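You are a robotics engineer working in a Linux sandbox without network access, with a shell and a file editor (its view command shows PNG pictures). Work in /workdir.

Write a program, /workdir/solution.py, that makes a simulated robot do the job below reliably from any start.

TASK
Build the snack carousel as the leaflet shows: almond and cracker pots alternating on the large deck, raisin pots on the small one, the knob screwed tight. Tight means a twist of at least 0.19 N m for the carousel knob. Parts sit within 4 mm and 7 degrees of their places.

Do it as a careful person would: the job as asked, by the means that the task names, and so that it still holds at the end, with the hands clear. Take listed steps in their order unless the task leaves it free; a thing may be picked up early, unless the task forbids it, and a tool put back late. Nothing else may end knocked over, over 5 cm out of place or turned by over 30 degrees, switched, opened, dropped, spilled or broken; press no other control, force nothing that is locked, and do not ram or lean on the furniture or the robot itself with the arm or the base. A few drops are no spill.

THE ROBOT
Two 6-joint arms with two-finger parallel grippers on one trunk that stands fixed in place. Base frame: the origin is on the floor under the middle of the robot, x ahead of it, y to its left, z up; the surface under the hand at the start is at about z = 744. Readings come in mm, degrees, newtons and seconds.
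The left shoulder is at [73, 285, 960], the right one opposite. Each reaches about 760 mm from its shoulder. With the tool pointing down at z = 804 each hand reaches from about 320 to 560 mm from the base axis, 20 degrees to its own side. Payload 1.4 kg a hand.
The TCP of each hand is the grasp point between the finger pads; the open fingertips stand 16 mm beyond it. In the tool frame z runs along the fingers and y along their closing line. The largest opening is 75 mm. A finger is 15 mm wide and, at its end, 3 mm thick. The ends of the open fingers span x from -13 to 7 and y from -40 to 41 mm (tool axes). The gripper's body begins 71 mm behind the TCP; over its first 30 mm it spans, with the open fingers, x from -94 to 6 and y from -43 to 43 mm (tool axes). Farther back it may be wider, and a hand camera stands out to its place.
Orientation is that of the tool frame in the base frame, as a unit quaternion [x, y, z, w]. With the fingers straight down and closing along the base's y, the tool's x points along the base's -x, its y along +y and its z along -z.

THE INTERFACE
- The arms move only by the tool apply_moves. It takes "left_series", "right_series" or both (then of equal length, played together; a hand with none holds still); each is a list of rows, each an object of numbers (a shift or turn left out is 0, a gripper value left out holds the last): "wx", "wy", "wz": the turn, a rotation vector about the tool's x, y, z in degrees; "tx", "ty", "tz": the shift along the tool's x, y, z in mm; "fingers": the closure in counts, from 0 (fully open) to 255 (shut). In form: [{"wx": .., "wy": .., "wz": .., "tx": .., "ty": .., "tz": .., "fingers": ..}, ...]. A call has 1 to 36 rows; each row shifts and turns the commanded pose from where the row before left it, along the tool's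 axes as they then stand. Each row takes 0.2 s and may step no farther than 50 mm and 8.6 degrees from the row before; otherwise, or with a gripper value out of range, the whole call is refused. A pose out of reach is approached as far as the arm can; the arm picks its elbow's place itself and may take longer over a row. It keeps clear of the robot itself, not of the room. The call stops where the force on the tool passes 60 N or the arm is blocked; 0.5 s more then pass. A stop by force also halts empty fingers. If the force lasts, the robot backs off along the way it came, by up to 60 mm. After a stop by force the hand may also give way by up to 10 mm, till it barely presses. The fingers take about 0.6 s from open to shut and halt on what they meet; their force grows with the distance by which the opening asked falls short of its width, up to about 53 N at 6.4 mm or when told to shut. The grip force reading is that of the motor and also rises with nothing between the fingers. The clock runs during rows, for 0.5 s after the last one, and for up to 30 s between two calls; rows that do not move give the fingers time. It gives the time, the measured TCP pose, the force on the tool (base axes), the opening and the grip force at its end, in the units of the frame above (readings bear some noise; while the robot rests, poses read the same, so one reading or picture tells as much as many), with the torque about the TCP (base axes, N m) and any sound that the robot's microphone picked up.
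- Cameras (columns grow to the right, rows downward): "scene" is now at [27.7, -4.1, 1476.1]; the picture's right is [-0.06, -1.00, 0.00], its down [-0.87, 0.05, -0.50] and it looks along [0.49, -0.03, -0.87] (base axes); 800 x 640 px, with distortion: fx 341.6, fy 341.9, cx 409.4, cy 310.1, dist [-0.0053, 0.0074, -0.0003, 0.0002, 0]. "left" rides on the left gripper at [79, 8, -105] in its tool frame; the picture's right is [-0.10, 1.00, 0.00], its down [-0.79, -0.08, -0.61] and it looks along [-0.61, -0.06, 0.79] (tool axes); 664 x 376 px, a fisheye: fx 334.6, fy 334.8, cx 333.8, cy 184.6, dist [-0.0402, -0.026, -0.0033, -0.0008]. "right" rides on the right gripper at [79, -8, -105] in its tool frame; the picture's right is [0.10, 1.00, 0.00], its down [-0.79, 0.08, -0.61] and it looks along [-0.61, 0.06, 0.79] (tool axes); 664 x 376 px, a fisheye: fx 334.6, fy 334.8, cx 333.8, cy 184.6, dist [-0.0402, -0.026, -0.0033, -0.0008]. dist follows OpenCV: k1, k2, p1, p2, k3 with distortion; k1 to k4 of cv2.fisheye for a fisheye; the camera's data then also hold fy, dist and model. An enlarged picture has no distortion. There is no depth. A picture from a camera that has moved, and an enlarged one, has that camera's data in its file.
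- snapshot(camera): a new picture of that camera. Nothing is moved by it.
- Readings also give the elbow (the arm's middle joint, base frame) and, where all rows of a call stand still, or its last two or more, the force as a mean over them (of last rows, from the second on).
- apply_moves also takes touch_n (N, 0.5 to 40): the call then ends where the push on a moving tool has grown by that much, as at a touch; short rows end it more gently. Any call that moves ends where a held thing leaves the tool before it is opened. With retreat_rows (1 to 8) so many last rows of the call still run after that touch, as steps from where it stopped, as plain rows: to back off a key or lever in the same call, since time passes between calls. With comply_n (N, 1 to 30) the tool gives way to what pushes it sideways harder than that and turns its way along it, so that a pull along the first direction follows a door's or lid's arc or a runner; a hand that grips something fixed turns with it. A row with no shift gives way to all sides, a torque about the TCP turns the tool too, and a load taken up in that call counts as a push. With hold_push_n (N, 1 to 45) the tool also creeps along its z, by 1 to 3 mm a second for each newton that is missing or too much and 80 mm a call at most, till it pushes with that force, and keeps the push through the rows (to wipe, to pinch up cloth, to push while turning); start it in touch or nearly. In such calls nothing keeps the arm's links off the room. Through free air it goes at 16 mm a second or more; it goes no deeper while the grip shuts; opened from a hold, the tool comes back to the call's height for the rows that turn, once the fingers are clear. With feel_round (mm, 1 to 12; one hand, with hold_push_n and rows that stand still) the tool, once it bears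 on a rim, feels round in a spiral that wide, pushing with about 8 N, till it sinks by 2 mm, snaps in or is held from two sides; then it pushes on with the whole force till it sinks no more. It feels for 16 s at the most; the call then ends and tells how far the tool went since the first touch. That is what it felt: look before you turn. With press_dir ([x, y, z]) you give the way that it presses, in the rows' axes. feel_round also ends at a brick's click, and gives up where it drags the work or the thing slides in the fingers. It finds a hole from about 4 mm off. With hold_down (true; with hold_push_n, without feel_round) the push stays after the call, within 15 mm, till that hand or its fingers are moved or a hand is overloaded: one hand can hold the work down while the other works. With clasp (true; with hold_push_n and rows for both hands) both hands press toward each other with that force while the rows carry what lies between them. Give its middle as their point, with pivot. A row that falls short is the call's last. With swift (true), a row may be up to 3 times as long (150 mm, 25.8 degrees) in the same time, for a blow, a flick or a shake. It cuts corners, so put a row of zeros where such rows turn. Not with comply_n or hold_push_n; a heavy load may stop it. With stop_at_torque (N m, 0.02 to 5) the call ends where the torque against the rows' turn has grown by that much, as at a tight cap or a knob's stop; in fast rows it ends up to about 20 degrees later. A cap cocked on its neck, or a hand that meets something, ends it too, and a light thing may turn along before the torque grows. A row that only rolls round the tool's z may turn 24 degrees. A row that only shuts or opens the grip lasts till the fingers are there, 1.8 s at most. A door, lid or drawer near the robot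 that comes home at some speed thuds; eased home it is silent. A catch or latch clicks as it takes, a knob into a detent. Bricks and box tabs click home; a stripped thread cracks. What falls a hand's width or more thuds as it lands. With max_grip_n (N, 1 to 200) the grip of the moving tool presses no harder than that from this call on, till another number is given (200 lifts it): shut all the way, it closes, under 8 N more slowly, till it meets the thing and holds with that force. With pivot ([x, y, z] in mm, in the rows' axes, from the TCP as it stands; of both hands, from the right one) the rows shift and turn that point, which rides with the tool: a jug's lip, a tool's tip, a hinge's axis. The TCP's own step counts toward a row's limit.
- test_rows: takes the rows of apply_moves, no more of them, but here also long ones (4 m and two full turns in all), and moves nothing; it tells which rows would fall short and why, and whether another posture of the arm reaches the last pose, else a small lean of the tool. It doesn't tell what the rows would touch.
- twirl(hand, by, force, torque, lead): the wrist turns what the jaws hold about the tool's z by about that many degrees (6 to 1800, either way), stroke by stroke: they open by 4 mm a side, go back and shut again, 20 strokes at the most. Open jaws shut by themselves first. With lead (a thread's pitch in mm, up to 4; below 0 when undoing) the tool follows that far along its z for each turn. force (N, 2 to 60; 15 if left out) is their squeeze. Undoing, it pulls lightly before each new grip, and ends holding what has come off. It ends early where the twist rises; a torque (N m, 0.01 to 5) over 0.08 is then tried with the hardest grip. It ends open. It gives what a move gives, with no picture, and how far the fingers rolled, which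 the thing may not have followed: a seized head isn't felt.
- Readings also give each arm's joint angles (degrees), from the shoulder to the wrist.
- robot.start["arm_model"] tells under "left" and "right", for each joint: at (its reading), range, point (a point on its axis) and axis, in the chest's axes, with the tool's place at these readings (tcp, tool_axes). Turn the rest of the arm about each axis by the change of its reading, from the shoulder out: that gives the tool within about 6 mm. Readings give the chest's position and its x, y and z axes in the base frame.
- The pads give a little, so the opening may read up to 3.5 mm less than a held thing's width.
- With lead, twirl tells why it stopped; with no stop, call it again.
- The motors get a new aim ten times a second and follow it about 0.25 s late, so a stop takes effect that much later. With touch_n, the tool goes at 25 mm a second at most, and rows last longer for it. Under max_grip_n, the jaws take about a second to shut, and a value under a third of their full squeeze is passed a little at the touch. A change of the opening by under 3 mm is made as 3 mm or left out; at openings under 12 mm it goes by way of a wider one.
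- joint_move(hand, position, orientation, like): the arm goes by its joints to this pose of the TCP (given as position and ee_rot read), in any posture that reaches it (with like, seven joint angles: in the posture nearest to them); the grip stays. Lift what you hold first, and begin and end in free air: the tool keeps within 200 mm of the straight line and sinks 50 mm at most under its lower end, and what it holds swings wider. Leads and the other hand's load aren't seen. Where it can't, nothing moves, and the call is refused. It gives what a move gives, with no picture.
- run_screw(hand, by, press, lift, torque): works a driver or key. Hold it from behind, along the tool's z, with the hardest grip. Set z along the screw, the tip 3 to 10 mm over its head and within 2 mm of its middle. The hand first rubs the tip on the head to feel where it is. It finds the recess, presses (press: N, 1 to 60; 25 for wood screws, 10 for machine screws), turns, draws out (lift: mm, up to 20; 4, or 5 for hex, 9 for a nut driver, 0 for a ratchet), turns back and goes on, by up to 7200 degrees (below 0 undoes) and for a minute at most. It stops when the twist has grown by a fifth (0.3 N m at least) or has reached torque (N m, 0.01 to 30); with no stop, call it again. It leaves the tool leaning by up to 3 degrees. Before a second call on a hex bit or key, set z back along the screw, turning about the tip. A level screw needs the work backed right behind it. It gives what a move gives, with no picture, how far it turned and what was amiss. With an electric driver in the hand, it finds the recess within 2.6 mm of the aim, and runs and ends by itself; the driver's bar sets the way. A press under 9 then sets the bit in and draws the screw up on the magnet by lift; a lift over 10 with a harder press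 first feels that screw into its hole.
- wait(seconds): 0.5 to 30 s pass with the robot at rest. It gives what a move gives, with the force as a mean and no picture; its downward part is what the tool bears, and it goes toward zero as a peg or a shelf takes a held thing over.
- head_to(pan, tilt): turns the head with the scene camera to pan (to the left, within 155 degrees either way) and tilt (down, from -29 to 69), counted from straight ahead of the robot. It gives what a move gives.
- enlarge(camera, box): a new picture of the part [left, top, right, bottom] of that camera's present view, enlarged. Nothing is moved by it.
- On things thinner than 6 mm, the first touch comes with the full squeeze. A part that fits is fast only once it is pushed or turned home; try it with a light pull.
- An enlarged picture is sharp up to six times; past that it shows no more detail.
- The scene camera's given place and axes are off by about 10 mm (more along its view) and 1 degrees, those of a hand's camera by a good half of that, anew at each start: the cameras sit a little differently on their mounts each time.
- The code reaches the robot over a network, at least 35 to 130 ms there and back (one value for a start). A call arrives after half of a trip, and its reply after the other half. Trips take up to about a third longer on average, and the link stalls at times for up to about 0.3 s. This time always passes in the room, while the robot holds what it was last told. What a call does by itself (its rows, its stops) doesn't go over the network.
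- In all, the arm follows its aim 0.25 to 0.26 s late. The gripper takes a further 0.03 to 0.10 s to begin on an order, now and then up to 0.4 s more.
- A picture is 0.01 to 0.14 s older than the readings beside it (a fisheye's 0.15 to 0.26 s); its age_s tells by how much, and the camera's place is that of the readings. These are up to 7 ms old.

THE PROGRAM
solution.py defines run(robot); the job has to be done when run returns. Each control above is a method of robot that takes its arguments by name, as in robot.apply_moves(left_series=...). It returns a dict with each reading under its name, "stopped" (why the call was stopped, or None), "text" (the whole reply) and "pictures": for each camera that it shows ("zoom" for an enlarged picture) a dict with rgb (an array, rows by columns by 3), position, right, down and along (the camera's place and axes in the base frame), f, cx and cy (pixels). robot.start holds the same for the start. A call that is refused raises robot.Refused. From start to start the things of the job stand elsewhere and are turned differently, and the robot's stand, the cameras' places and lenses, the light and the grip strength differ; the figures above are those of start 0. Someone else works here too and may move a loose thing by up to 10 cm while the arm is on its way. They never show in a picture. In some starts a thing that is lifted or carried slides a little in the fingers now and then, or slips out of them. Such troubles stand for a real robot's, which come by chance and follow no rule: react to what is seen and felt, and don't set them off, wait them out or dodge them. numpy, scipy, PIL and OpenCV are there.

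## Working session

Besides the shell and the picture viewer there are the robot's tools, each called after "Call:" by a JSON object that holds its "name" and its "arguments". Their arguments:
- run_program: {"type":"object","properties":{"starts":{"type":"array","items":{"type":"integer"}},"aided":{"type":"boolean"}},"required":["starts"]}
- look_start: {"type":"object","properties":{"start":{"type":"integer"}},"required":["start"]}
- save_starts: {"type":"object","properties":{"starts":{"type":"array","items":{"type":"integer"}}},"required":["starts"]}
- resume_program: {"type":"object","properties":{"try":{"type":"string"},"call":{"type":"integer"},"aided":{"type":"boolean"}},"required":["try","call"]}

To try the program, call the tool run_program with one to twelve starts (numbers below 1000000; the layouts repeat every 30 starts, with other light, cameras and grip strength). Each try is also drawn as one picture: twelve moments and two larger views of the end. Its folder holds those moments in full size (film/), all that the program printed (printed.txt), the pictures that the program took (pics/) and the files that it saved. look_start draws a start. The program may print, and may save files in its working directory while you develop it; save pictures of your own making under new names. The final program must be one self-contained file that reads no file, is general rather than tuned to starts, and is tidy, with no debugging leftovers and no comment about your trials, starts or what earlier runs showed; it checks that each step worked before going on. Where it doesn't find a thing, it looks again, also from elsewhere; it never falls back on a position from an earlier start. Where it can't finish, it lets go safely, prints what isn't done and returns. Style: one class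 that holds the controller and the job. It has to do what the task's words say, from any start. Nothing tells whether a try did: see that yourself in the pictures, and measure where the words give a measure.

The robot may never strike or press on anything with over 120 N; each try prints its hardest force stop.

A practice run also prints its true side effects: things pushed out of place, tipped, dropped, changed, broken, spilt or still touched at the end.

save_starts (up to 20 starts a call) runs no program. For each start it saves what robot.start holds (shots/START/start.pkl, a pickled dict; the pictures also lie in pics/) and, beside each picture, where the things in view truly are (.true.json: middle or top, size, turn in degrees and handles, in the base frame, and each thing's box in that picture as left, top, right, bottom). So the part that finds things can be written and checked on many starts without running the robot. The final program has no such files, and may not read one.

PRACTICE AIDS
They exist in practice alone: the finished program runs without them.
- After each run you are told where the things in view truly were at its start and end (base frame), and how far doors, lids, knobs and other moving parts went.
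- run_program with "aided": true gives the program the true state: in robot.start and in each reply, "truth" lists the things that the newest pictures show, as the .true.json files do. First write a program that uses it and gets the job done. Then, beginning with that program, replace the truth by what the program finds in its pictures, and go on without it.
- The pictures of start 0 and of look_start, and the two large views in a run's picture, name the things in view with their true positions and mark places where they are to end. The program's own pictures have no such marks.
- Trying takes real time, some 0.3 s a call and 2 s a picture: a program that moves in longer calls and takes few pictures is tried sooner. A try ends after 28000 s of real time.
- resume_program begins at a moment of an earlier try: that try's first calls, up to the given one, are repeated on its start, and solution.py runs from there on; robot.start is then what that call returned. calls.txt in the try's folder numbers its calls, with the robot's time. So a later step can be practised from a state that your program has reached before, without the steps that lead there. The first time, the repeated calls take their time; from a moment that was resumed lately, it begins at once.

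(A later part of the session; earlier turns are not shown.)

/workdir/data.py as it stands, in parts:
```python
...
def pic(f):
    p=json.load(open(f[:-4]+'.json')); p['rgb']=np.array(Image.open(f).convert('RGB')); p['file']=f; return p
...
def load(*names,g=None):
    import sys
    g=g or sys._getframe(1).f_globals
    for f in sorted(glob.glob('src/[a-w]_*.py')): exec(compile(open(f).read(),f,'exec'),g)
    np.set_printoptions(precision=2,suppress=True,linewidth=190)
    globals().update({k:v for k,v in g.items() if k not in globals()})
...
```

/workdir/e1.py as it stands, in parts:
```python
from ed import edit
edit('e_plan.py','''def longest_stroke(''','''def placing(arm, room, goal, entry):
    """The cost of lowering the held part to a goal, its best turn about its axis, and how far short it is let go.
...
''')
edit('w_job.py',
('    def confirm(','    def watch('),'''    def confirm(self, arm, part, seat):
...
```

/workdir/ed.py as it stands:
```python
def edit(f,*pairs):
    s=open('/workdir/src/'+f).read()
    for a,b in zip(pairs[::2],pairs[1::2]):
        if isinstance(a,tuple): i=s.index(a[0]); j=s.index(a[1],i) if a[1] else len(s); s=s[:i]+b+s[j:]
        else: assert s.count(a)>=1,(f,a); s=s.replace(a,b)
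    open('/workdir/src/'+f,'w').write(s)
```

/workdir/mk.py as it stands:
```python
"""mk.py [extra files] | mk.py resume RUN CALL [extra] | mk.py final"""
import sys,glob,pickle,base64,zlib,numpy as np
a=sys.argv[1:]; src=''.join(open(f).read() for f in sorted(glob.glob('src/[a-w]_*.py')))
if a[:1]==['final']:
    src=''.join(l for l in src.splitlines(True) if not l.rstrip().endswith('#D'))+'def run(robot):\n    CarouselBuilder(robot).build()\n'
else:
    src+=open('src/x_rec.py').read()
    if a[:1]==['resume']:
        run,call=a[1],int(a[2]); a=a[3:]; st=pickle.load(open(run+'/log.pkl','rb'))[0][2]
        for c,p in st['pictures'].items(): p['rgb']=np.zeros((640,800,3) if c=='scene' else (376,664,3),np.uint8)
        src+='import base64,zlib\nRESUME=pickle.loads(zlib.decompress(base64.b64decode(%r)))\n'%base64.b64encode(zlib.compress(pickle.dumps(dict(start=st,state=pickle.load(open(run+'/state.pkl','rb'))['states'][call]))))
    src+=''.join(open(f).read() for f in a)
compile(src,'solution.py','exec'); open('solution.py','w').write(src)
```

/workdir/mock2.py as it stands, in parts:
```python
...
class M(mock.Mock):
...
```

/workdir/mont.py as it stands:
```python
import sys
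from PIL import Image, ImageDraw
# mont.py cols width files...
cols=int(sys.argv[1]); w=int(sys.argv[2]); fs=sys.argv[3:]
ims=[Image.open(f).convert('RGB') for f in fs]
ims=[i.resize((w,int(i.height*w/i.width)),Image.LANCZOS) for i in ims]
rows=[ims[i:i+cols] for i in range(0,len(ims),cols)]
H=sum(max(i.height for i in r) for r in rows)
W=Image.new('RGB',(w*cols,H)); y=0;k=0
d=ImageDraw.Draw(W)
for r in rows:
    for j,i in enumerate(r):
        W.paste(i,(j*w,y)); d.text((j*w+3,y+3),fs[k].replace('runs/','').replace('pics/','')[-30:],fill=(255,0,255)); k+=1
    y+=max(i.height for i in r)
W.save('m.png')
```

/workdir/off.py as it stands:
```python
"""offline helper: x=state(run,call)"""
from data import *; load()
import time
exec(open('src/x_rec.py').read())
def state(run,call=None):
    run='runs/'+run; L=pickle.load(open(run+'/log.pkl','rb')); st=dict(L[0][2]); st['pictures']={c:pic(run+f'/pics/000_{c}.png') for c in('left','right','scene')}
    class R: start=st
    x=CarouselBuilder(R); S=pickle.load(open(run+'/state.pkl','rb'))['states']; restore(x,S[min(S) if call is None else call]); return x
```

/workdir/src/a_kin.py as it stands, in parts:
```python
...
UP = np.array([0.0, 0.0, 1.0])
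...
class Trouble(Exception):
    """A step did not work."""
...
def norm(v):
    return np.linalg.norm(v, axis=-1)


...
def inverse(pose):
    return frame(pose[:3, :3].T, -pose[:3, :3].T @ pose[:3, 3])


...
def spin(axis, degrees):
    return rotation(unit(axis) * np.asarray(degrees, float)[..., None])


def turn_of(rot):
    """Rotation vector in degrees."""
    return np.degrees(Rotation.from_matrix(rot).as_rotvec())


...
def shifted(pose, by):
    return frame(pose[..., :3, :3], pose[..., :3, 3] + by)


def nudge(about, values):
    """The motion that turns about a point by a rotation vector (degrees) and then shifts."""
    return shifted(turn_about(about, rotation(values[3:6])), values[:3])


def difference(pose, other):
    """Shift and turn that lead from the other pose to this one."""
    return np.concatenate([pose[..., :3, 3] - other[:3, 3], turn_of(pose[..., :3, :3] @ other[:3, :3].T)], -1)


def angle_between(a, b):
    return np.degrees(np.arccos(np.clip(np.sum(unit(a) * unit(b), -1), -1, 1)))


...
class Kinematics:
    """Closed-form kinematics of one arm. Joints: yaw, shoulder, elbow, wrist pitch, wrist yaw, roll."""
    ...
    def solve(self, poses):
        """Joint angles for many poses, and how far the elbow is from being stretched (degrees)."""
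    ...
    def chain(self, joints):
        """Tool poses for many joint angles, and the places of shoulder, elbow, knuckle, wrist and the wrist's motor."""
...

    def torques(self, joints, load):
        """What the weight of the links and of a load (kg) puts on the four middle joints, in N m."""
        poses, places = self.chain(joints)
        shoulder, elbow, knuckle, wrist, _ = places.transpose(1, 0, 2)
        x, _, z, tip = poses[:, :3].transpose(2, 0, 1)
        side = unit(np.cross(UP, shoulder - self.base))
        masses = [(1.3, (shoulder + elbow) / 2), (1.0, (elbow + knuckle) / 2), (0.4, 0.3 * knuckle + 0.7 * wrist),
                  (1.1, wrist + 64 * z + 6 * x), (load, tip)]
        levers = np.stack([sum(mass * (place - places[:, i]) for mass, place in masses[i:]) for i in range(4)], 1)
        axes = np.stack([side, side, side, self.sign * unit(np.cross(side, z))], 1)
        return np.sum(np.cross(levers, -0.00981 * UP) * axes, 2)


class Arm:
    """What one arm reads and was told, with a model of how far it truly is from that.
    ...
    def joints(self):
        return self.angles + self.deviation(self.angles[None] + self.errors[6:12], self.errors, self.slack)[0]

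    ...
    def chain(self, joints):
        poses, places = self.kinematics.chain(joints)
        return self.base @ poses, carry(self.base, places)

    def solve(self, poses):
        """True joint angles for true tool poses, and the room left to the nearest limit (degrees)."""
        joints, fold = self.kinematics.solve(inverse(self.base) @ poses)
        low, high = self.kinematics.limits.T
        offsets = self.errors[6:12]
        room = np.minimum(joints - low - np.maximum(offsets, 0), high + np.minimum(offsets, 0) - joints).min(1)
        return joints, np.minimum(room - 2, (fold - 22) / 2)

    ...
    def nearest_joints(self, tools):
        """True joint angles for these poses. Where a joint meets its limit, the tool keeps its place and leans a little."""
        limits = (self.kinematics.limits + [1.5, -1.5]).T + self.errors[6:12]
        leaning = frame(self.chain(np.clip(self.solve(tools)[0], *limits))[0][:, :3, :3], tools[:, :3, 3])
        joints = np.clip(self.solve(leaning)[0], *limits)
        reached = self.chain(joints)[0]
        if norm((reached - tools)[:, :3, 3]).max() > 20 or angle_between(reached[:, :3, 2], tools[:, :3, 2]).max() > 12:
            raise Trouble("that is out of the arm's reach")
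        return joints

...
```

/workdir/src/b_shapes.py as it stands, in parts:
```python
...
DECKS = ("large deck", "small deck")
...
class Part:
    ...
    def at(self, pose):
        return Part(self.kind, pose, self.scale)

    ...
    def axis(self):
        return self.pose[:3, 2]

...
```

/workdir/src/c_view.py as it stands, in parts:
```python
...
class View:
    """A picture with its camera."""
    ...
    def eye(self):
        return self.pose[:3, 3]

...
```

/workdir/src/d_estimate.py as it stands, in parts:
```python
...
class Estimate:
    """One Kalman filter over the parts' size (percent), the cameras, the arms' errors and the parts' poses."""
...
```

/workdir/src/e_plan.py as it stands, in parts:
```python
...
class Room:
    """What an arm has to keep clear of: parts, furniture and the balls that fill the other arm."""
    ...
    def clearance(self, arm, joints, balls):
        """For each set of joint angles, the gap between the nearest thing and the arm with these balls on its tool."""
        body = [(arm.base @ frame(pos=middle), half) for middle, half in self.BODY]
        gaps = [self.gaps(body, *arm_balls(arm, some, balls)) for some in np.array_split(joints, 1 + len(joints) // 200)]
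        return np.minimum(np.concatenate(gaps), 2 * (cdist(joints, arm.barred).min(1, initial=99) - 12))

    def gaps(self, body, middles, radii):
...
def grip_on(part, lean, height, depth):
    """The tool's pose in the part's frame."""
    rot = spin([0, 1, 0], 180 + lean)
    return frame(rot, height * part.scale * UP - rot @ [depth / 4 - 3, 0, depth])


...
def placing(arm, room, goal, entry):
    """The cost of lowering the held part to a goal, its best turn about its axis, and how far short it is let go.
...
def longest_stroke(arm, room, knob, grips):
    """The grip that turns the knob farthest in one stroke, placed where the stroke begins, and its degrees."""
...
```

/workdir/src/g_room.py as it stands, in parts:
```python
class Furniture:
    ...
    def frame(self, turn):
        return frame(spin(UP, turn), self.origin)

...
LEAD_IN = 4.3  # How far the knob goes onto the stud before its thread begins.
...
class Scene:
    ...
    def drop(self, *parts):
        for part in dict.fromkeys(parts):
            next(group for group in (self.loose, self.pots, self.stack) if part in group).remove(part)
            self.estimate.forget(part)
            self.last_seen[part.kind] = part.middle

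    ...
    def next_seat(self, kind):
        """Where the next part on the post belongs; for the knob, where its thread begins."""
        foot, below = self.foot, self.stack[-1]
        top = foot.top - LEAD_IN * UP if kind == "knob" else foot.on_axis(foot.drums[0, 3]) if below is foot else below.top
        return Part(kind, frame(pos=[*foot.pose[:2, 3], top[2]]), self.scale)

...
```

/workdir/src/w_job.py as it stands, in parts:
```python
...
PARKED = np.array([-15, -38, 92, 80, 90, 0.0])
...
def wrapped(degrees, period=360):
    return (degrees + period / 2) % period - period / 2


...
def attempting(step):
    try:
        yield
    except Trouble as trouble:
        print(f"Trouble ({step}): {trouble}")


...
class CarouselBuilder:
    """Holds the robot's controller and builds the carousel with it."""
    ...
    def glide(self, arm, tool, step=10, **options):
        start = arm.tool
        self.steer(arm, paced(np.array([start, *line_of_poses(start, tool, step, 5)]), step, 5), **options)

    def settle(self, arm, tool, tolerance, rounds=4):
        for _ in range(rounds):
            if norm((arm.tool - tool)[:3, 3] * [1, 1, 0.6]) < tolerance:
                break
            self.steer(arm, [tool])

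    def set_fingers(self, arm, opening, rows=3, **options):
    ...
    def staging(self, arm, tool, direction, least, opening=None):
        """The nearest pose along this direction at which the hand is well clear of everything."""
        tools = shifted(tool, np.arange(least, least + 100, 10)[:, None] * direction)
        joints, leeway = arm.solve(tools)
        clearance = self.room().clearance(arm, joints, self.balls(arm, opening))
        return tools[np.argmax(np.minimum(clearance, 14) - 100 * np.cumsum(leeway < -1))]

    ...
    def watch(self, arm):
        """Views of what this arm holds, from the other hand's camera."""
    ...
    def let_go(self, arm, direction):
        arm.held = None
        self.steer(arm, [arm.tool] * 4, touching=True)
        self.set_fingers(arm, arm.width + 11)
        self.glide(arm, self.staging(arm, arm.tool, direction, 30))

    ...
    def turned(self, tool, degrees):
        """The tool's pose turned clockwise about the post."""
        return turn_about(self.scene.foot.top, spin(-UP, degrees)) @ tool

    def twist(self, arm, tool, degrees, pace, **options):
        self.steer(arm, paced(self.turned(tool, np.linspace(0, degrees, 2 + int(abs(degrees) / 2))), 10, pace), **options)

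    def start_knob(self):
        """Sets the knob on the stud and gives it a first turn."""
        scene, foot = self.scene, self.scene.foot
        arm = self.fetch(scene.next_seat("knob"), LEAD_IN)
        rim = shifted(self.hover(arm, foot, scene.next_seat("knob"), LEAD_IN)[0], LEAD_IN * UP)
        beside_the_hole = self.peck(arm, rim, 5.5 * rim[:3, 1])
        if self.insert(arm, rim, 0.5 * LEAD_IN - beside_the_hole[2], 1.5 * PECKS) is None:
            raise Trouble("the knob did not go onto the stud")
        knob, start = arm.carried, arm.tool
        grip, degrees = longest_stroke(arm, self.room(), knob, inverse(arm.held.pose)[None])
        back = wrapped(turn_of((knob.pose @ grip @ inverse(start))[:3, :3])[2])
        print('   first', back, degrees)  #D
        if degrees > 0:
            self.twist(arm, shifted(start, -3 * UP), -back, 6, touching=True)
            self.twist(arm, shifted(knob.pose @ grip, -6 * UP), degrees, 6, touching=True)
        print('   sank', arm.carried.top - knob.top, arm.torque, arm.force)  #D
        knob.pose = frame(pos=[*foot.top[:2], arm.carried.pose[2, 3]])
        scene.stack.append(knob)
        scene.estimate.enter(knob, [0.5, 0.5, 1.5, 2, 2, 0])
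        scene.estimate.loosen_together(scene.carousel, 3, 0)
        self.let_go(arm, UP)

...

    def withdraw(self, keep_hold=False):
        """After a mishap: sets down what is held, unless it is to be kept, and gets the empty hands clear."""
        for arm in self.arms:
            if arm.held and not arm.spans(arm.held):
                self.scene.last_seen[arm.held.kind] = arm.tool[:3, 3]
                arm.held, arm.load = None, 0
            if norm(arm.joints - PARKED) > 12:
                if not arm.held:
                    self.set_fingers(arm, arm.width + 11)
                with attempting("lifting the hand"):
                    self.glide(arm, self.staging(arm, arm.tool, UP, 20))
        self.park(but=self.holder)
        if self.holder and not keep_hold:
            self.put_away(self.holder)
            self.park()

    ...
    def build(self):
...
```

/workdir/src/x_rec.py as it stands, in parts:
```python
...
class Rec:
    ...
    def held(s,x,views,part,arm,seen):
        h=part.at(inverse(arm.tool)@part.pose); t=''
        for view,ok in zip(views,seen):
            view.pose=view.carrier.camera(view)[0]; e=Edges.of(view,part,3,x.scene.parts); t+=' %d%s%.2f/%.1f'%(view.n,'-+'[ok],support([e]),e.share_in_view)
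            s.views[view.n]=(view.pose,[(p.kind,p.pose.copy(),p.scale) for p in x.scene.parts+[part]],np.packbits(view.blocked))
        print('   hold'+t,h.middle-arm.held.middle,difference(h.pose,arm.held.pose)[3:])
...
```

```bash
cd /workdir && export OMP_NUM_THREADS=1 OPENBLAS_NUM_THREADS=1 && cat > t171.py <<'E'
from off import *
import json
S=pickle.load(open('runs/029_start141/state.pkl','rb'))['states']; calls=sorted(S)
x=state('029_start141',calls[-3]); sc=x.scene; print(sc.next_kind, sc.scale, sc.foot.top)
arm=x.right
for n in (597,626):
    p=pic(f'runs/030_start171/pics/{n}_zoom.png'); v=View(p)
    reading=v.pose@inverse(arm.mount); print(n,'joints',arm.kinematics.solve(reading[None])[0],reading[:3,3],'lean',angle_between(reading[:3,2],-UP))
p=pic('runs/030_start171/pics/597_zoom.png'); reading=View(p).pose@inverse(arm.mount)
knob=sc.next_seat('knob'); sc.drop(*[p for p in sc.loose if p.kind=='knob'])
for dz in (10,0,-10,-20):
  for lean in (0,-5,-10,-15,-20):
    k=knob.at(shifted(knob.pose,dz*UP)); g=grip_on(k,lean,27,3); arm.held=k.at(inverse(g))
    room=Room([],sc.furniture)
    c,turn,_=placing(arm,room,k,LEAD_IN); k=k.at(k.pose@frame(spin(UP,turn))); start=k.pose@g
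    grip,deg=longest_stroke(arm,room,k,g[None]); back=wrapped(turn_of((k.pose@grip@inverse(start))[:3,:3])[2])
    print(dz,lean,'cost %.1f'%c,'roll',arm.solve(start[None])[0][0,5].round(),'back %.0f'%back,deg,'leeway',arm.solve(x.turned(start,-np.linspace(0,back,30)))[1].min().round())
E
python3 t171.py
```

```text
knob 0.9722418120507199 [455.4 -13.1 922. ]
597 joints [[26.1 40.6 58.5 73.7 77.5 98.9]] [455.5 -19.3 956.5] lean 14.352914719629014
626 joints [[ 27.3  36.6  62.8  70.9  77.9 108.2]] [452.8 -12.3 968.2] lean 15.392887080485819
10 0 cost inf roll 35.0 back 0 -7.5 leeway -35.0
10 -5 cost inf roll 35.0 back 0 -7.5 leeway -23.0
10 -10 cost inf roll 36.0 back 0 -7.5 leeway -12.0
10 -15 cost inf roll 37.0 back 60 45.0 leeway -0.0
10 -20 cost 0.7 roll 0.0 back 60 120.0 leeway 2.0
0 0 cost inf roll 35.0 back 0 -7.5 leeway -31.0
0 -5 cost inf roll 35.0 back 0 -7.5 leeway -20.0
0 -10 cost inf roll 36.0 back 0 -7.5 leeway -8.0
0 -15 cost inf roll 37.0 back 82 90.0 leeway 1.0
0 -20 cost 0.6 roll 0.0 back 67 135.0 leeway 1.0
-10 0 cost inf roll 35.0 back 0 -7.5 leeway -28.0
-10 -5 cost inf roll 35.0 back 0 -7.5 leeway -16.0
-10 -10 cost inf roll 36.0 back 0 -7.5 leeway -4.0
-10 -15 cost 1.5 roll 0.0 back 60 120.0 leeway 2.0
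-10 -20 cost 0.6 roll 0.0 back 67 135.0 leeway 4.0
-20 0 cost inf roll 35.0 back -82 0.0 leeway -25.0
-20 -5 cost inf roll 35.0 back 0 -7.5 leeway -13.0
-20 -10 cost inf roll 36.0 back 0 -7.5 leeway -1.0
-20 -15 cost 0.9 roll 0.0 back 68 135.0 leeway 3.0
-20 -20 cost 0.5 roll 0.0 back 75 150.0 leeway 3.0
```

```bash
cd /workdir && P=runs/030_start171/pics; python3 mont.py 4 330 $P/597_zoom.png $P/600_zoom.png $P/614_right.png $P/618_right.png $P/626_zoom.png $P/629_zoom.png $P/632_zoom.png $P/649_zoom.png $P/652_zoom.png $P/655_zoom.png $P/662_zoom.png $P/665_zoom.png; sed -i 's/for n in (597,626)/for n in (597,626,649,662,677)/' t171.py; python3 t171.py | head -6
```

```text
knob 0.9722418120507199 [455.4 -13.1 922. ]
597 joints [[26.1 40.6 58.5 73.7 77.5 98.9]] [455.5 -19.3 956.5] lean 14.352914719629014
626 joints [[ 27.3  36.6  62.8  70.9  77.9 108.2]] [452.8 -12.3 968.2] lean 15.392887080485819
649 joints [[ 27.   39.1  61.4  71.4  82.5 107.2]] [462.8 -23.4 949.7] lean 11.022254396242278
662 joints [[  6.8  16.7 116.4  30.3  52.   77.5]] [ 399.2 -122.3  914.9] lean 40.90791790705454
677 joints [[ 26.9  38.8  61.7  73.1  80.9 107.4]] [454.2 -24.  951.4] lean 11.112940716748994
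```

View /workdir/m.png

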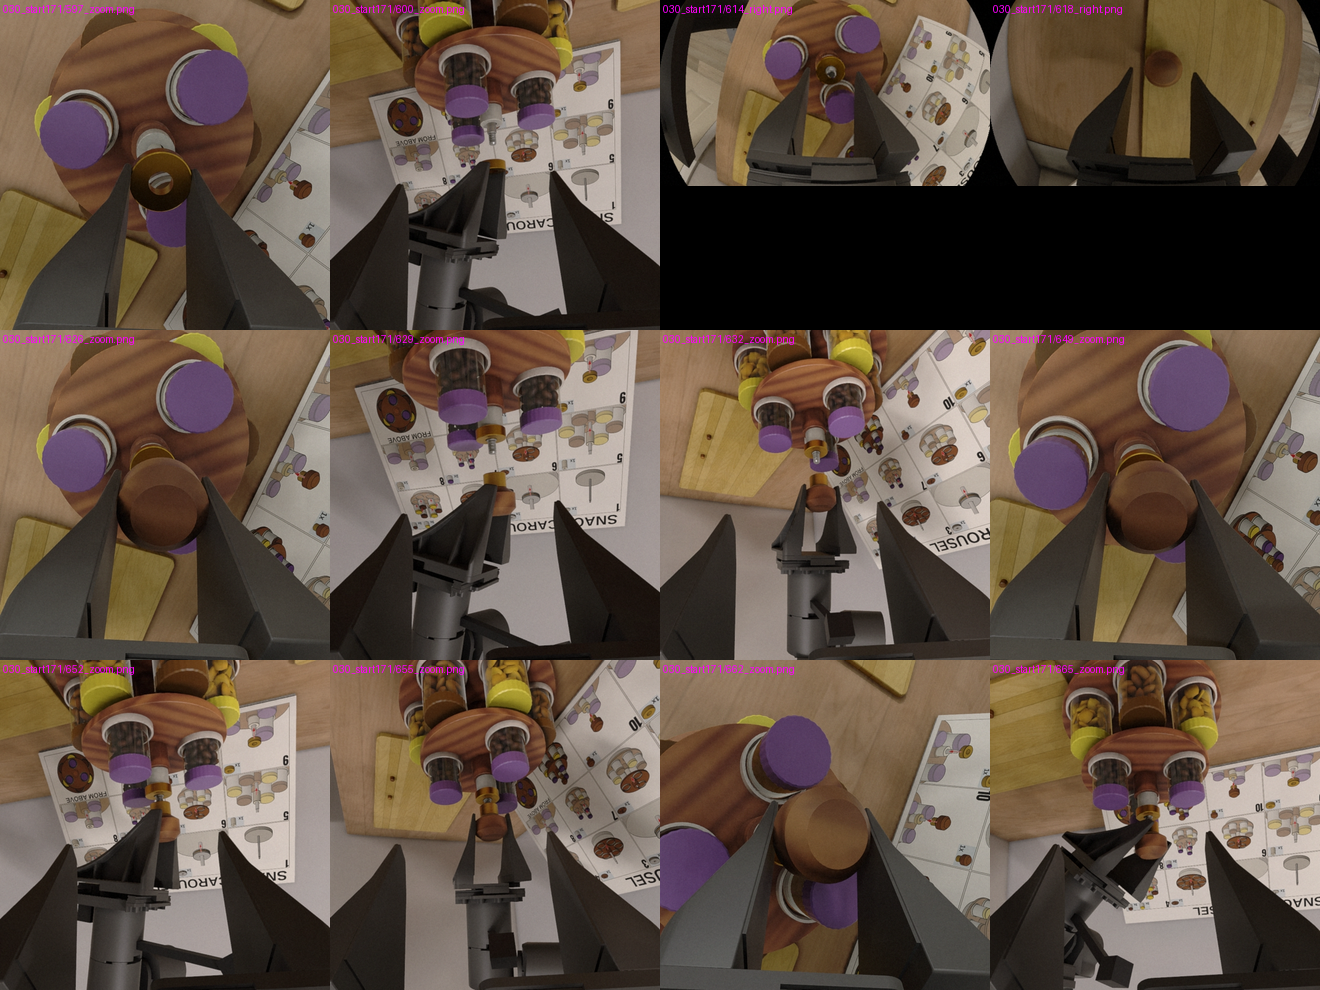

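```bash
cd /workdir && cp -r src src_bak30 && python3 - <<'E'
from ed import edit
edit('a_kin.py',
"""        if norm((reached - tools)[:, :3, 3]).max() > 20 or angle_between(reached[:, :3, 2], tools[:, :3, 2]).max() > 12:
""",
"""        misses = difference(np.linalg.solve(tools, reached), np.eye(4))
        if norm(misses[:, :3]).max() > 20 or norm(misses[:, 3:]).max() > 15:
""")
edit('w_job.py',
"""        back = wrapped(turn_of((knob.pose @ grip @ inverse(start))[:3, :3])[2])
        print('   first', back, degrees)  #D
        if degrees > 0:
            self.twist(arm, shifted(start, -3 * UP), -back, 6, touching=True)
            self.twist(arm, shifted(knob.pose @ grip, -6 * UP), degrees, 6, touching=True)
""",
"""        back = degrees / 2 + turn_of((self.turned(knob.pose @ grip, degrees / 2) @ inverse(start))[:3, :3])[2]
        print('   first', back, degrees)  #D
        if degrees > 0:
            with attempting("the knob's first turn"):
                self.twist(arm, shifted(start, -3 * UP), -back, 6, touching=True)
                self.twist(arm, shifted(knob.pose @ grip, -6 * UP), degrees, 6, touching=True)
""",
"""    def withdraw(self, keep_hold=False):
""",
"""    def lift_clear(self, arm):
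        \"\"\"Lifts a hand clear. A held part that is caught, so that it does not come up, is left where it is.\"\"\"
        start, clear = arm.tool, self.staging(arm, arm.tool, UP, 25)
        with attempting("lifting the hand"):
            self.glide(arm, clear, touching=True)
            print('   lifted %.1f of %.1f' % ((arm.tool - start)[2, 3], (clear - start)[2, 3]))  #D
            if arm.held and (arm.tool - start)[2, 3] < 0.3 * (clear - start)[2, 3]:
                self.scene.last_seen[arm.held.kind] = start[:3, 3]
                self.let_go(arm, UP)

    def withdraw(self, keep_hold=False):
""",
"""                with attempting("lifting the hand"):
                    self.glide(arm, self.staging(arm, arm.tool, UP, 20))
""",
"""                self.lift_clear(arm)
""")
E
sed -n 150,330p src/g_room.py
```

```text
            covariance = estimate.covariance.copy()
            if view.carrier is not self.head:
                estimate.loosen(view.carrier, wander * Arm.WANDER)
            if estimate.observe(view, self.parts, [*self.parts, *carried], least=least, **options):
                return True
            estimate.covariance = covariance
        return False

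    def fit(self, views, parts, carried=()):
        """The share of these parts' outlines that lies on edges in the views."""
        return support([Edges.of(view, part, 3, [*self.parts, *carried]) for view in views for part in parts])

    def missing(self):
        return {kind: lack for kind, count in COUNTS.items() if (lack := count - sum(part.kind == kind for part in self.parts))}

    def lost(self, views, parts, bar=0.25, share_in_view=0.7):
        """Those of these parts that the views should show but do not."""
        found = {part: [Edges.of(view, part, 3, self.parts) for view in views] for part in parts}
        return [part for part in parts if support(found[part]) < bar
                and any(edges.share_in_view > share_in_view and edges.trust.sum() > 15 for edges in found[part])]

    def turn(self, deck, degrees):
        """Takes a deck and its pots to be turned by so much."""
        motion = turn_about(deck.middle, spin(UP, degrees))
        for part in self.riders(deck):
            part.pose = motion @ part.pose

    def find_turn(self, views, deck, carried=()):
        """Finds anew how a deck is turned, if it and its pots do not fit the views. Tells whether it had turned."""

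        def merit(degrees):
            self.turn(deck, degrees)
            fit = self.fit(views, self.riders(deck), carried)
            self.turn(deck, -degrees)
            return fit - abs(degrees) / 2000 - 0.03 * (degrees != 0)

        if degrees := 0 if merit(0) > 0.7 else max(range(-180, 180, 2), key=merit):
            print('   turned by', degrees, merit(0), merit(degrees))  #D
            self.turn(deck, degrees)
            self.estimate.loosen_together(self.riders(deck), 0, 1.5)
        return degrees != 0

    def follow_carousel(self, view):
        """Finds the carousel anew in a view from overhead, if it is not as it was."""
        for shift in 4, 15, 50, 50:
            if shift > 4 and self.fit([view], self.carousel) > 0.62:
                return
            self.estimate.loosen_together(self.carousel, shift, 0)
            if self.estimate.observe(view, self.stack, self.parts, (5, 3, 2, 2), search=True, least=0.3):
                for deck in self.decks[::-1]:
                    self.find_turn([view], deck)
                self.estimate.loosen_together(self.carousel, 1.5, 0)
                self.estimate.observe(view, self.carousel, self.parts)

    def perches(self):
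        """The radius and the heights of each floor of the carousel that a stray part may lie on."""
        return [(deck.radius, deck.pose[2, 3] + deck.drums[2, 2:4]) for deck in self.decks] or [
            (self.foot.radius, TABLE + self.foot.drums[:1, 3])]

    def lost_by_the_post(self, kind):
        return kind in self.missing() and kind in self.last_seen and norm((self.last_seen[kind] - self.foot.top)[:2]) < 170

    def search_post(self, finder):
        """Looks whether the part that belongs on the post next, and was lost by it, has ended up at its seat."""
        kind = self.next_kind
        if self.lost_by_the_post(kind):
            seat = self.next_seat(kind)
            moves = frame(spin(UP, AROUND[:16])) if kind in DECKS else frame(pos=-UP * np.arange(9 if kind == "knob" else 1)[:, None])
            fits = [fit_part(seat.at(seat.pose @ move), finder.views, [1, 1, 1, 1, 1, 5], (3, 2), self.parts) for move in moves]
            ratings = [finder.rate(part, finder.views)[0] for part in fits]
            print('  on post', kind, max(ratings))  #D
            if max(ratings) > 0.72:
                self.stack.append(part := fits[np.argmax(ratings)])
                self.estimate.enter(part, [0.5, 0.5, 0.5, 0.5, 0.5, 2 * (kind in DECKS)])
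                finder.known.append(part)

    def align(self, view):
        """Moves a view that fits the known parts poorly onto their edges, if that makes it fit well."""
        pose, moved = view.pose, np.zeros(6)
        if 0 < self.fit([view], self.parts) < 0.72:
            for reach in 10, 6, 4, 2:
                found = [Edges.of(view, part, reach, self.parts) for part in self.parts]
                step = step_onto(found, view.eye, moved, [1, 1, 1, 0.4, 0.4, 0.4])
                view.pose, moved = inverse(nudge(view.eye, step)) @ view.pose, moved + step
            if self.fit([view], self.parts) < 0.78:
                view.pose = pose

    def search_floors(self, finder, kind, least, spare_seeds):
        """Looks for parts of one kind on the table, and on the carousel if one was lost by it. Gives their ratings."""
        floors, ratings, post = [(self.furniture.chance, self.furniture.level, [], self.levels)], {}, self.foot.top
        if self.lost_by_the_post(kind):
            floors += [(lambda points, reach=radius + 25: norm((points - post)[..., :2]) < reach, None, self.stack, levels)
                       for radius, levels in self.perches()]
        for finder.chance, finder.level, finder.bases, levels in floors:
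            if kind in self.missing():
                found = finder.find(models_of(kind, [self.scale], levels), self.missing()[kind], SURE, least, spare_seeds)
                self.loose += found
                ratings |= found
        return ratings

    def search(self, views):
        """Looks for the missing parts in these views, of which the first is from overhead. Gives the doubtful finds."""
        for view in views:
            view.pose = view.carrier.camera(view)[0]
            match_white(view, views[0])
        finder, ratings = Finder(views, self.parts, None), {}
        self.search_post(finder)
        for least, spare_seeds in (SURE, 9), (0.72, 9), (0.54, 26):
            for view in views[1:] if self.missing() else ():
                self.align(view)
            for kind in self.missing():
                ratings |= self.search_floors(finder, kind, least, spare_seeds)
        for part in ratings:
            self.enter(part, 2)
        return [part for part, rating in ratings.items() if rating < SURE]

    def stops(self, kind):
        """Poses, upright and otherwise, in which a part can be set down at a few free and handy spots."""
        model, furniture = Part(kind, np.eye(4), self.scale), self.furniture
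        reach = max(model.radius, model.height / 2)
        points = level_grid(TABLE + 15, 10).reshape(-1, 3)
        x, y, _ = carry(inverse(furniture.pose), points).T
        flat = np.abs(box_distance((furniture.board[0], furniture.board[1] + 500 * UP), points)) > reach + 8
        gaps = np.min([*(part.distance(points) for part in self.loose), *(box_distance(box, points) - 30 for box in furniture.boxes),
                       *(2 * box_distance(peg, points) - reach for peg in furniture.pegs),
                       2 * (norm(points - self.foot.pose[:3, 3]) - self.sweep) - reach], 0) - reach
        side = y > 200 if kind in DECKS else y < 60
        merit = np.where(flat & side & (gaps > 15) & (x > furniture.front + reach + 18), np.minimum(gaps, 50), -np.inf)
        stops = []
        for handy in ([440, 300],) if kind in DECKS else ([440, -270], [340, -200], [350, 0]):
            best = np.argmax(merit - norm(points[:, :2] - handy) / 4)
            if np.isfinite(merit[best]):
                upended = [spin([0, 1, 0], 180)] * (kind not in WASHERS) + list(spin(UP, AROUND[::6]) @ spin([0, 1, 0], 90))
                for rot in np.eye(3), *(upended if model.height > model.radius and not stops else ()):
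                    stop = Part.around(kind, points[best], rot[:, 2], self.scale)
                    stops.append(stop.at(shifted(stop.pose, (furniture.level(points[best]) - stop.lowest) * UP)))
                merit[norm(points - points[best]) < 50] = -np.inf
        return stops

    @property
    def sweep(self):
        """How far from the post the table has to be clear for the large deck."""
        return DRUMS["large deck"][0, 4] * self.scale + 14

    def in_the_sweep(self):
        return [part for part in self.loose if part.kind not in DECKS
                and norm((np.vstack(list(part.rims())) - self.foot.top)[:, :2]).min() < self.sweep]

    @property
    def next_kind(self):
        """What the leaflet has next; None once all parts are on."""
        return [*ORDER, None][len(self.carousel) - 1]

    def next_seat(self, kind):
        """Where the next part on the post belongs; for the knob, where its thread begins."""
        foot, below = self.foot, self.stack[-1]
        top = foot.top - LEAD_IN * UP if kind == "knob" else foot.on_axis(foot.drums[0, 3]) if below is foot else below.top
        return Part(kind, frame(pos=[*foot.pose[:2, 3], top[2]]), self.scale)

    @property
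    def knob_gap(self):
        """How far the knob on the stud is above the post's shoulder."""
        return self.stack[-1].pose[2, 3] - self.foot.on_axis(self.foot.drums[1, 3])[2]

    def riders(self, deck):
        """A deck and the pots on it."""
        return [deck, *(pot for pot in self.pots if (pot.kind == "raisin pot") == (deck.kind == "small deck"))]

    def free_rings(self, deck):
        return [ring for ring in range(len(deck.drums) - 2)
                if all(norm(pot.middle - self.ring_seat(deck, ring).middle) > 25 for pot in self.pots)]

    def ring_seat(self, deck, ring):
        """Where the pot in one of a deck's rings belongs."""
        x, y, z = deck.drums[2 + ring, :3]
        return Part(POTS[2 if deck.kind == "small deck" else ring % 2], frame(pos=carry(deck.pose, [x, y, z])), self.scale)
```

```bash
cd /workdir && export OMP_NUM_THREADS=1 OPENBLAS_NUM_THREADS=1 && python3 - <<'E'
from ed import edit
edit('w_job.py',
"""        start, clear = arm.tool, self.staging(arm, arm.tool, UP, 25)
        with attempting("lifting the hand"):
            self.glide(arm, clear, touching=True)
            print('   lifted %.1f of %.1f' % ((arm.tool - start)[2, 3], (clear - start)[2, 3]))  #D
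            if arm.held and (arm.tool - start)[2, 3] < 0.3 * (clear - start)[2, 3]:
                self.scene.last_seen[arm.held.kind] = start[:3, 3]
                self.let_go(arm, UP)
""",
"""        start = arm.tool
        self.glide(arm, shifted(start, 25 * UP), touching=True)
        print('   lifted %.1f' % (arm.tool - start)[2, 3], arm.held and arm.held.kind, arm.force)  #D
        if arm.held and (arm.tool - start)[2, 3] < 8:
            self.scene.last_seen[arm.held.kind] = start[:3, 3]
            self.let_go(arm, UP)
        else:
            self.glide(arm, self.staging(arm, arm.tool, UP, 0))
""",
"""                self.lift_clear(arm)
""",
"""                with attempting("lifting the hand"):
                    self.lift_clear(arm)
""")
E
cat > src/x12.py <<'E'
FIRED=set()
def inject(name,when):
    old=getattr(CarouselBuilder,name)
    def f(s,arm,*a,**k):
        if arm.held and (name,arm.held.kind) not in FIRED and arm.held.kind in when:
            FIRED.add((name,arm.held.kind)); raise Trouble('INJECTED '+name)
        return old(s,arm,*a,**k)
    setattr(CarouselBuilder,name,f)
inject('insert',('large deck','knob')); inject('slide_down',('large deck','small deck','collar')); inject('turn_deck',('cracker pot',))
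_lg=CarouselBuilder.let_go
def lg(s,arm,d):
    if arm.held and arm.held.kind=='knob' and s.scene.stack[-1].kind=='knob' and 'k' not in FIRED:
        FIRED.add('k'); s.scene.drop(s.scene.stack[-1]); raise Trouble('INJECTED threaded knob')
    return _lg(s,arm,d)
CarouselBuilder.let_go=lg
E
cat > fuzz.py <<'E'
"""fuzz.py seed...: mock run on a recorded survey with the whole room shifted and holds perturbed"""
import sys,glob,io,contextlib as cl; from mock2 import *
import mock2
runs=[r[5:] for r in sorted(glob.glob('runs/02[789]_*'))]
def one(seed):
    R=np.random.default_rng(seed); run=runs[seed%len(runs)]; x=state(run); S=x.scene
    d=np.r_[R.uniform(-18,18),R.uniform(-30,30),0]; dz=R.uniform(-8,8)
    for a in x.arms: a.errors[:3]+=d+dz*UP; a.errors[9:12]=R.normal(0,2.5,3)
    m=M(x); x.robot=Rec(m); x.robot.keep=lambda x:0; x.survey=lambda*a:0
    for a in x.arms: a.drift=0
    Arm.spans=lambda a,p:True; Estimate.observe=lambda*a,**k:True
    blank=View(x.robot.start['pictures']['left'],x.left); blank.blocked[:]=1
    x.hand_view=x.look=lambda*a:blank; x.confirm=x.look_again=x.find_knob=lambda*a:0; x.head_view=lambda:blank
    def check(arm,base):
        n=len(x.watch(arm))
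        if n<2: print('FEW VIEWS',arm.held.kind,n)
        k=4 if R.random()<.1 else 1
        arm.held=arm.held.at(nudge(np.zeros(3),k*R.normal(0,[1,.3,1,.3,1.5 if arm.held.kind not in DECKS else .6,.3]))@arm.held.pose)
    x.check_hold=check
    peck=x.peck; x.peck=lambda a,r,o,t=False:peck(a,r,o,t)*(norm(o)<5.4)
    def stroke(arm,tool,deg,p):
        x.scene.stack[-1].pose=shifted(x.scene.stack[-1].pose,-8*UP); CarouselBuilder.stroke(x,arm,tool,deg,p); return deg,True
    x.stroke=stroke
    t=time.time(); x.build(); print('MOCK',run,m.n,'calls %.0f s, cpu %.0f'%(m.t,time.time()-t))
for seed in map(int,sys.argv[1:]):
    with open(f'mk/f{seed}.txt','w') as f, cl.redirect_stdout(f):
        try: one(seed)
        except Exception: print(traceback.format_exc())
E
python3 mk.py
(python3 fuzz.py $(seq 0 2 46) & python3 fuzz.py $(seq 1 2 47); wait); grep -E "Trouble|MOCK limit|Traceback|Not done|FEW" mk/f*.txt | cut -c1-170 | head -60
```

```text
Still running in the background as job /tmp/bash_jobs.1000/afa551a32495 (pid 17892).
```

```bash
cd /workdir && sleep 570; ls mk/f*.txt | wc -l; grep -E "Trouble|MOCK limit|Traceback|Not done|FEW" mk/f*.txt | cut -c1-170 | head -60
```

```text
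28
mk/f11.txt:Trouble (pot): the raisin pot cannot be set there as it is held
mk/f11.txt:Trouble (pot): the raisin pot cannot be set there as it is held
mk/f17.txt:MOCK limit left [-130.2  -22.5   72.   193.1   39.4 -140. ] [58.3]
mk/f17.txt:MOCK limit left [-141.8  -40.5  108.8  156.5   57.3 -128.5] [95.]
mk/f17.txt:Trouble (pot): that is out of the arm's reach
mk/f17.txt:Trouble (pot): that is out of the arm's reach
mk/f17.txt:MOCK limit left [-141.1  -40.4  109.1  156.    56.8 -127.5] [95.3]
mk/f18.txt:Trouble (pot): no almond pot is in sight
mk/f18.txt:Trouble (pot): no almond pot is in sight
mk/f18.txt:Trouble (pot): no almond pot is in sight
mk/f18.txt:Trouble (pot): no almond pot is in sight
mk/f18.txt:Trouble (pot): no almond pot is in sight
mk/f18.txt:Trouble (pot): no almond pot is in sight
mk/f18.txt:Trouble (pot): no almond pot is in sight
mk/f18.txt:Trouble (pot): no almond pot is in sight
mk/f18.txt:Not done: put on the pot, put on the pot, put on the long spacer, put on the small deck, put on the pot, put on the pot, put on the pot, put on the short space
mk/f24.txt:FEW VIEWS large deck 1
mk/f6.txt:Trouble (pot): the almond pot cannot be set there as it is held
mk/f6.txt:Trouble (pot): the almond pot cannot be set there as it is held
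mk/f8.txt:FEW VIEWS large deck 1
```

```bash
cd /workdir && grep -n -B12 -A8 "MOCK limit" mk/f17.txt | cut -c1-160 | head -70; tail -2 mk/f17.txt; ls mk/f*.txt | wc -l; grep -E "Trouble|MOCK limit|Traceback|Not done|FEW" mk/f[2-4]?.txt | cut -c1-170 | uniq | head -60
```

```text
20-   slide [-0.3  0.1 -2.1] [ 0.4  0.1 -0.4]
21-   slide [ 0.   1.1 -1.5] [ 0.4  0.1 -0.4]
22-   slide [ 0.1  1.2 -2.1] [ 0.4  0.1 -0.4]
23-   slide [-1.4 -0.7 -1.5] [ 0.4  0.1 -0.4]
24-STEP pot 0 call 71 t 135.40000000000066
25- plan right cracker pot [330. -50. 769.] tilt 0 lean 0 hold 0 cost 2.0 take 1.6 stops 0 seat
26-  closed 0.0/46.5 [-0.8  0.4 -0.9]
27-   peck [-0.7 -0.5] [ -2.3   0.1 -10.7]
28-   turn 25 of 26 share -0.3 [-0.7  0.5 -1. ]
29-STEP pot 0 call 92 t 183.29999999999853
30- plan right almond pot [ 496. -230.  778.] tilt 0 lean 0 hold 0 cost 2.5 take 1.9 stops 0 seat
31-  closed 0.0/46.5 [-1.2 -1.5 -3.1]
32:MOCK limit left [-130.2  -22.5   72.   193.1   39.4 -140. ] [58.3]
33-   route gap 22 slack -1.8 [18.6 27. ]
34-   peck [-0.6 -0.5] [ -0.3  -2.3 -10.7]
35-   turn 54 of 54 share 0.0 [ 0.2 -0.7 -1.2]
36-STEP pot 0 call 114 t 229.49999999999653
37- plan right cracker pot [ 566. -226.  778.] tilt 0 lean 0 hold 0 cost 2.7 take 2.2 stops 0 seat
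38-  closed 0.0/46.5 [-0.7  0.4 -1.1]
39-   route gap 22 slack -3.3 [27.  24.8]
40-   route gap 22 slack -3.3 [27.  24.8]
41-   route gap 22 slack -18.1 [22.2 27. ]
42:MOCK limit left [-141.8  -40.5  108.8  156.5   57.3 -128.5] [95.]
43-   peck [-0.6 -0.5] [ -2.1  -0.1 -10.9]
44-   turn 58 of 59 share -0.1 [-0.8  0.2 -1.2]
45-STEP pot 0 call 136 t 271.59999999999474
46- plan right almond pot [ 562. -151.  778.] tilt 0 lean 5 hold 0 cost 2.7 take 2.3 stops 0 seat
47-  closed 0.0/46.5 [-0.6  0.3 -1.1]
48-   route gap 22 slack -4.1 [27.  20.8]
49-   route gap 22 slack -4.1 [27.  20.8]
50-   route gap 22 slack -25.5 [21.2 25.3]
--
55-Trouble (pot): that is out of the arm's reach
56-STEP pot 2 call 149 t 292.29999999999393
57-   lifted 23.9 None [ 0.4  0.1 -0.4]
58-   lifted 26.1 almond pot [-0.2 -0.7  0.8]
59-   route gap 22 slack -2.2 [27.  15.5]
60-   route gap 22 slack -2.2 [27.  15.5]
61-   route gap 22 slack -14.9 [15.3 27. ]
62- plan right almond pot [ 340. -100.  769.] tilt 0 lean 0 hold 0 cost 2.1 take 1.6 stops 0 seat
63-  closed 0.0/46.5 [-0.7 -0.  -0.9]
64-   route gap 22 slack -2.9 [27.  21.8]
65-   route gap 22 slack -2.9 [27.  21.8]
66-   route gap 22 slack -17.1 [19.7 27. ]
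67:MOCK limit left [-141.1  -40.4  109.1  156.    56.8 -127.5] [95.3]
68-   peck [-0.6 -0.5] [ -0.4  -2.  -10.7]
69-   turn 61 of 60 share 0.0 [ 0.7 -1.3 -0.9]
70-STEP pot 0 call 188 t 382.2999999999899
71- plan left cracker pot [ 359. -204.  763.] tilt 90 lean -70 hold 0 cost 3.9 take 3.5 stops 0 seat
72-  closed 0.0/46.5 [-0.2 -0.2  1.8]
73-   peck [-0.6  0.5] [ -3.   0. -10.]
74-   turn 59 of 60 share 0.7 [-0.9 -0.5 -0.8]
75-STEP pot 0 call 207 t 426.89999999998787
The carousel is built and its knob is tight.
MOCK 029_start138 439 calls 877 s, cpu 310
39
mk/f24.txt:FEW VIEWS large deck 1
mk/f31.txt:FEW VIEWS almond pot 1
mk/f32.txt:FEW VIEWS raisin pot 1
```

```bash
cd /workdir && export OMP_NUM_THREADS=1 OPENBLAS_NUM_THREADS=1 && cat cmdlog.py; cat > t.py <<'E'
from off import *
import glob
for r in sorted(glob.glob('runs/02[789]_*')):
    L=pickle.load(open(r+'/log.pkl','rb')); st=L[0][2]; out=[]
    for h in('left','right'):
        K=Kinematics(h,st['arm_model'][h],np.array(st['chest position']))
        q=np.array([np.delete(l[2][h+'_joint angles'],2) for l in L if h+'_joint angles' in l[2]])
        pl=K.chain(q)[1]; d=norm((pl[:,3]-K.base)[:,:2]); out.append('%s min %.0f'%(h,d.min())+str(q[d.argmin()]))
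    print(r,*out)
print('parked',norm((K.chain(PARKED[None])[1][:,3]-K.base)[:,:2]))
E
python3 t.py
```

```text
from data import *; load()
def commanded(run):
    """per apply_moves call: index, side, rows, commanded joints (all rows), read joints, commanded pose, reading"""
    L=pickle.load(open(run+'/log.pkl','rb')); st=dict(pickle.load(open('shots/0/start.pkl','rb'))); st.update({k:v for k,v in L[0][2].items() if k!='pictures'})
    A={h:Arm(h,st) for h in('left','right')}; out=[]
    for i,(n,k,r) in list(enumerate(L))[1:]:
        for h,a in A.items():
            if h+'_position' in r: a.read(r)
            if h+'_series' in k:
                P=[a.command]
                for row in k[h+'_series']: P.append(P[-1]@frame(rotation([row[x] for x in('wx','wy','wz')]),[row[x] for x in('tx','ty','tz')]))
                odd=bool(r['stopped'] or 'hold_push_n' in k); a.command=a.reading if odd else P[-1]
                out.append(dict(i=i,side=h,n=len(P)-1,odd=odd,qc=a.kinematics.solve(np.array(P))[0],q=a.kinematics.solve(a.reading[None])[0][0],C=P[-1],C0=P[0],R=a.reading,F=a.force,T=a.torque,K=a.kinematics,w=a.width))
    return out
runs/027_start121 left min 71[-14.9 -38.6  91.1  76.   90.6  -1.9] right min 64[-15.1 -39.8  91.7  78.   89.9  -2.3]
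runs/027_start122 left min 66[-15.3 -38.9  91.6  81.2  89.7  -0.3] right min 67[-16.2 -39.1  91.9  80.   91.9  -3.4]
runs/027_start123 left min 66[-14.7 -39.   91.8  81.1  89.6   0.8] right min 66[-14.6 -38.5  91.6  83.9  92.    0.9]
runs/027_start124 left min 66[-13.9 -39.5  92.3  79.5  88.6  -1.4] right min 72[-15.4 -39.5  93.3  75.3  91.6  -2.2]
runs/027_start127 left min 64[-14.6 -38.   89.9  85.3  88.5   0.3] right min 66[-15.  -39.2  91.7  79.7  88.5  -0.7]
runs/027_start139 left min 70[-15.1 -38.6  91.7  79.2  89.9   0.1] right min 70[-15.4 -37.4  90.6  84.7  89.2   1.6]
runs/027_start140 left min 65[-16.  -38.9  91.5  81.9  89.    0.5] right min 69[-14.  -38.   91.2  83.4  94.   -0.2]
runs/027_start143 left min 65[-14.3 -39.2  91.8  81.2  89.7   0.4] right min 63[-15.  -40.4  92.3  76.   89.    2.7]
runs/028_start121 left min 70[-15.9 -38.6  90.8  76.6  89.3  -2.3] right min 64[-15.8 -39.6  91.4  78.   89.7  -2.4]
runs/028_start128 left min 66[-12.8 -39.2  92.1  80.3  92.3   2.2] right min 64[-13.8 -39.5  91.9  79.8  91.8   0.3]
runs/028_start129 left min 67[-15.7 -38.6  91.9  83.1  90.3  -4.4] right min 67[-15.4 -39.2  91.6  77.8  88.1  -1.2]
runs/028_start131 left min 54[-12.8 -41.1  91.8  79.9  91.7   3.9] right min 67[-15.3 -39.6  92.5  77.8  89.9  -0.3]
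runs/028_start132 left min 72[-15.4 -38.8  92.2  76.6  93.1  -3.7] right min 72[-15.1 -38.9  92.4  76.6  89.3   0.2]
runs/028_start133 left min 66[-15.5 -38.5  91.3  83.3  91.8   0.9] right min 68[-15.2 -38.6  91.6  81.   91.   -1. ]
runs/028_start134 left min 68[-13.2 -39.   91.6  78.4  89.4   0.7] right min 71[-17.4 -38.5  91.9  79.2  87.9  -2.5]
runs/028_start135 left min 69[-15.9 -38.5  90.2  76.1  89.3  -3. ] right min 64[-15.  -39.6  92.   79.3  89.   -1.1]
runs/029_start137 left min 69[-15.4 -38.7  92.   80.9  90.2  -5.4] right min 69[-15.6 -39.7  92.7  75.9  89.5  -2.9]
runs/029_start138 left min 68[-16.1 -38.9  92.   79.8  89.3   0.9] right min 67[-14.  -38.8  91.8  81.2  91.3   4.8]
runs/029_start141 left min 69[-15.4 -38.7  91.3  78.1  92.6   1. ] right min 73[-13.9 -38.3  92.1  78.7  91.1   0.6]
runs/029_start144 left min 67[-13.3 -39.3  91.9  78.5  92.5  -2.9] right min 68[-15.9 -38.7  91.5  79.9  90.2  -0.2]
runs/029_start145 left min 63[-16.8 -39.9  92.   79.   88.7   2.1] right min 66[-15.2 -39.   91.7  80.6  89.   -2.9]
runs/029_start147 left min 65[-15.1 -39.1  92.4  82.9  88.5   2.1] right min 73[-14.1 -38.1  91.5  78.9  90.6   0.9]
runs/029_start148 left min 68[-13.6 -39.8  93.   76.8  92.3  -2.1] right min 63[-15.3 -39.6  92.3  81.7  89.   -0.6]
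runs/029_start149 left min 62[-12.9 -39.5  90.9  79.6  93.4  -1.4] right min 67[-14.1 -38.7  90.6  78.6  90.4  -1.5]
parked [73.6]
```

```bash
cd /workdir && export OMP_NUM_THREADS=1 OPENBLAS_NUM_THREADS=1 && while pgrep -f fuzz.py >/dev/null && [ $((++n)) -lt 45 ]; do sleep 10; done; grep -E "Trouble|MOCK limit|Traceback|Not done|FEW" mk/f[3-4]?.txt | cut -c1-170 | uniq | head -30; python3 - <<'E'
from ed import edit
edit('a_kin.py',
"""    def torques(self, joints, load):
""",
"""    def outreach(self, joints):
        \"\"\"How far the wrist is from the first joint's axis. Close to it, the arm would swing round.\"\"\"
        angles = np.cumsum(np.radians(joints[:, 1:4]), 1) - [0, self.bend, 0]
        return self.shoulder + np.sin(angles) @ [self.upper, self.fore, self.link]

    def torques(self, joints, load):
""")
edit('e_plan.py',
"""        return np.minimum(np.concatenate(gaps), 2 * (cdist(joints, arm.barred).min(1, initial=99) - 12))
""",
"""        from_barred = 2 * (cdist(joints, arm.barred).min(1, initial=99) - 12)
        return np.min([np.concatenate(gaps), from_barred, arm.kinematics.outreach(joints) - 20], 0)
""")
E
python3 mk.py; pgrep -f fuzz.py; ls mk/f*.txt | wc -l
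```

```text
mk/f31.txt:FEW VIEWS almond pot 1
mk/f32.txt:FEW VIEWS raisin pot 1
mk/f42.txt:Trouble (pot): no almond pot is in sight
mk/f42.txt:Not done: put on the pot, put on the pot, put on the long spacer, put on the small deck, put on the pot, put on the pot, put on the pot, put on the short space
17899
17902
47
```

```bash
cd /workdir && export OMP_NUM_THREADS=1 OPENBLAS_NUM_THREADS=1 && while pgrep -f "python3 fuzz.py" >/dev/null && [ $((++n)) -lt 20 ]; do sleep 10; done; timeout 370 python3 fuzz.py 17; grep -E "Trouble|MOCK|Traceback|Not done|FEW" mk/f17.txt mk/f4[5-7].txt | cut -c1-170 | uniq; grep -h first mk/f*.txt | awk '{printf "%.0f/%s ", $2,$3}'; python3 mk.py src/x12.py
```

```text
mk/f17.txt:MOCK 029_start138 416 calls 831 s, cpu 298
mk/f45.txt:MOCK 029_start147 396 calls 792 s, cpu 161
mk/f46.txt:MOCK 029_start148 432 calls 862 s, cpu 230
mk/f47.txt:MOCK 029_start149 391 calls 848 s, cpu 257
52/105.0 60/120.0 60/112.5 37/82.5 75/150.0 37/82.5 45/97.5 75/150.0 52/112.5 45/97.5 45/90.0 37/75.0 37/75.0 75/142.5 52/97.5 67/150.0 45/97.5 45/90.0 37/75.0 52/105.0 60/120.0 52/97.5 52/97.5 37/67.5 97/135.0 52/112.5 45/90.0 60/120.0 45/97.5 7/15.0 37/82.5 45/90.0 75/150.0 60/120.0 67/127.5 60/120.0 45/82.5 37/82.5 67/127.5 45/97.5 60/150.0 75/142.5 37/67.5 97/135.0 60/112.5 52/90.0 
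```

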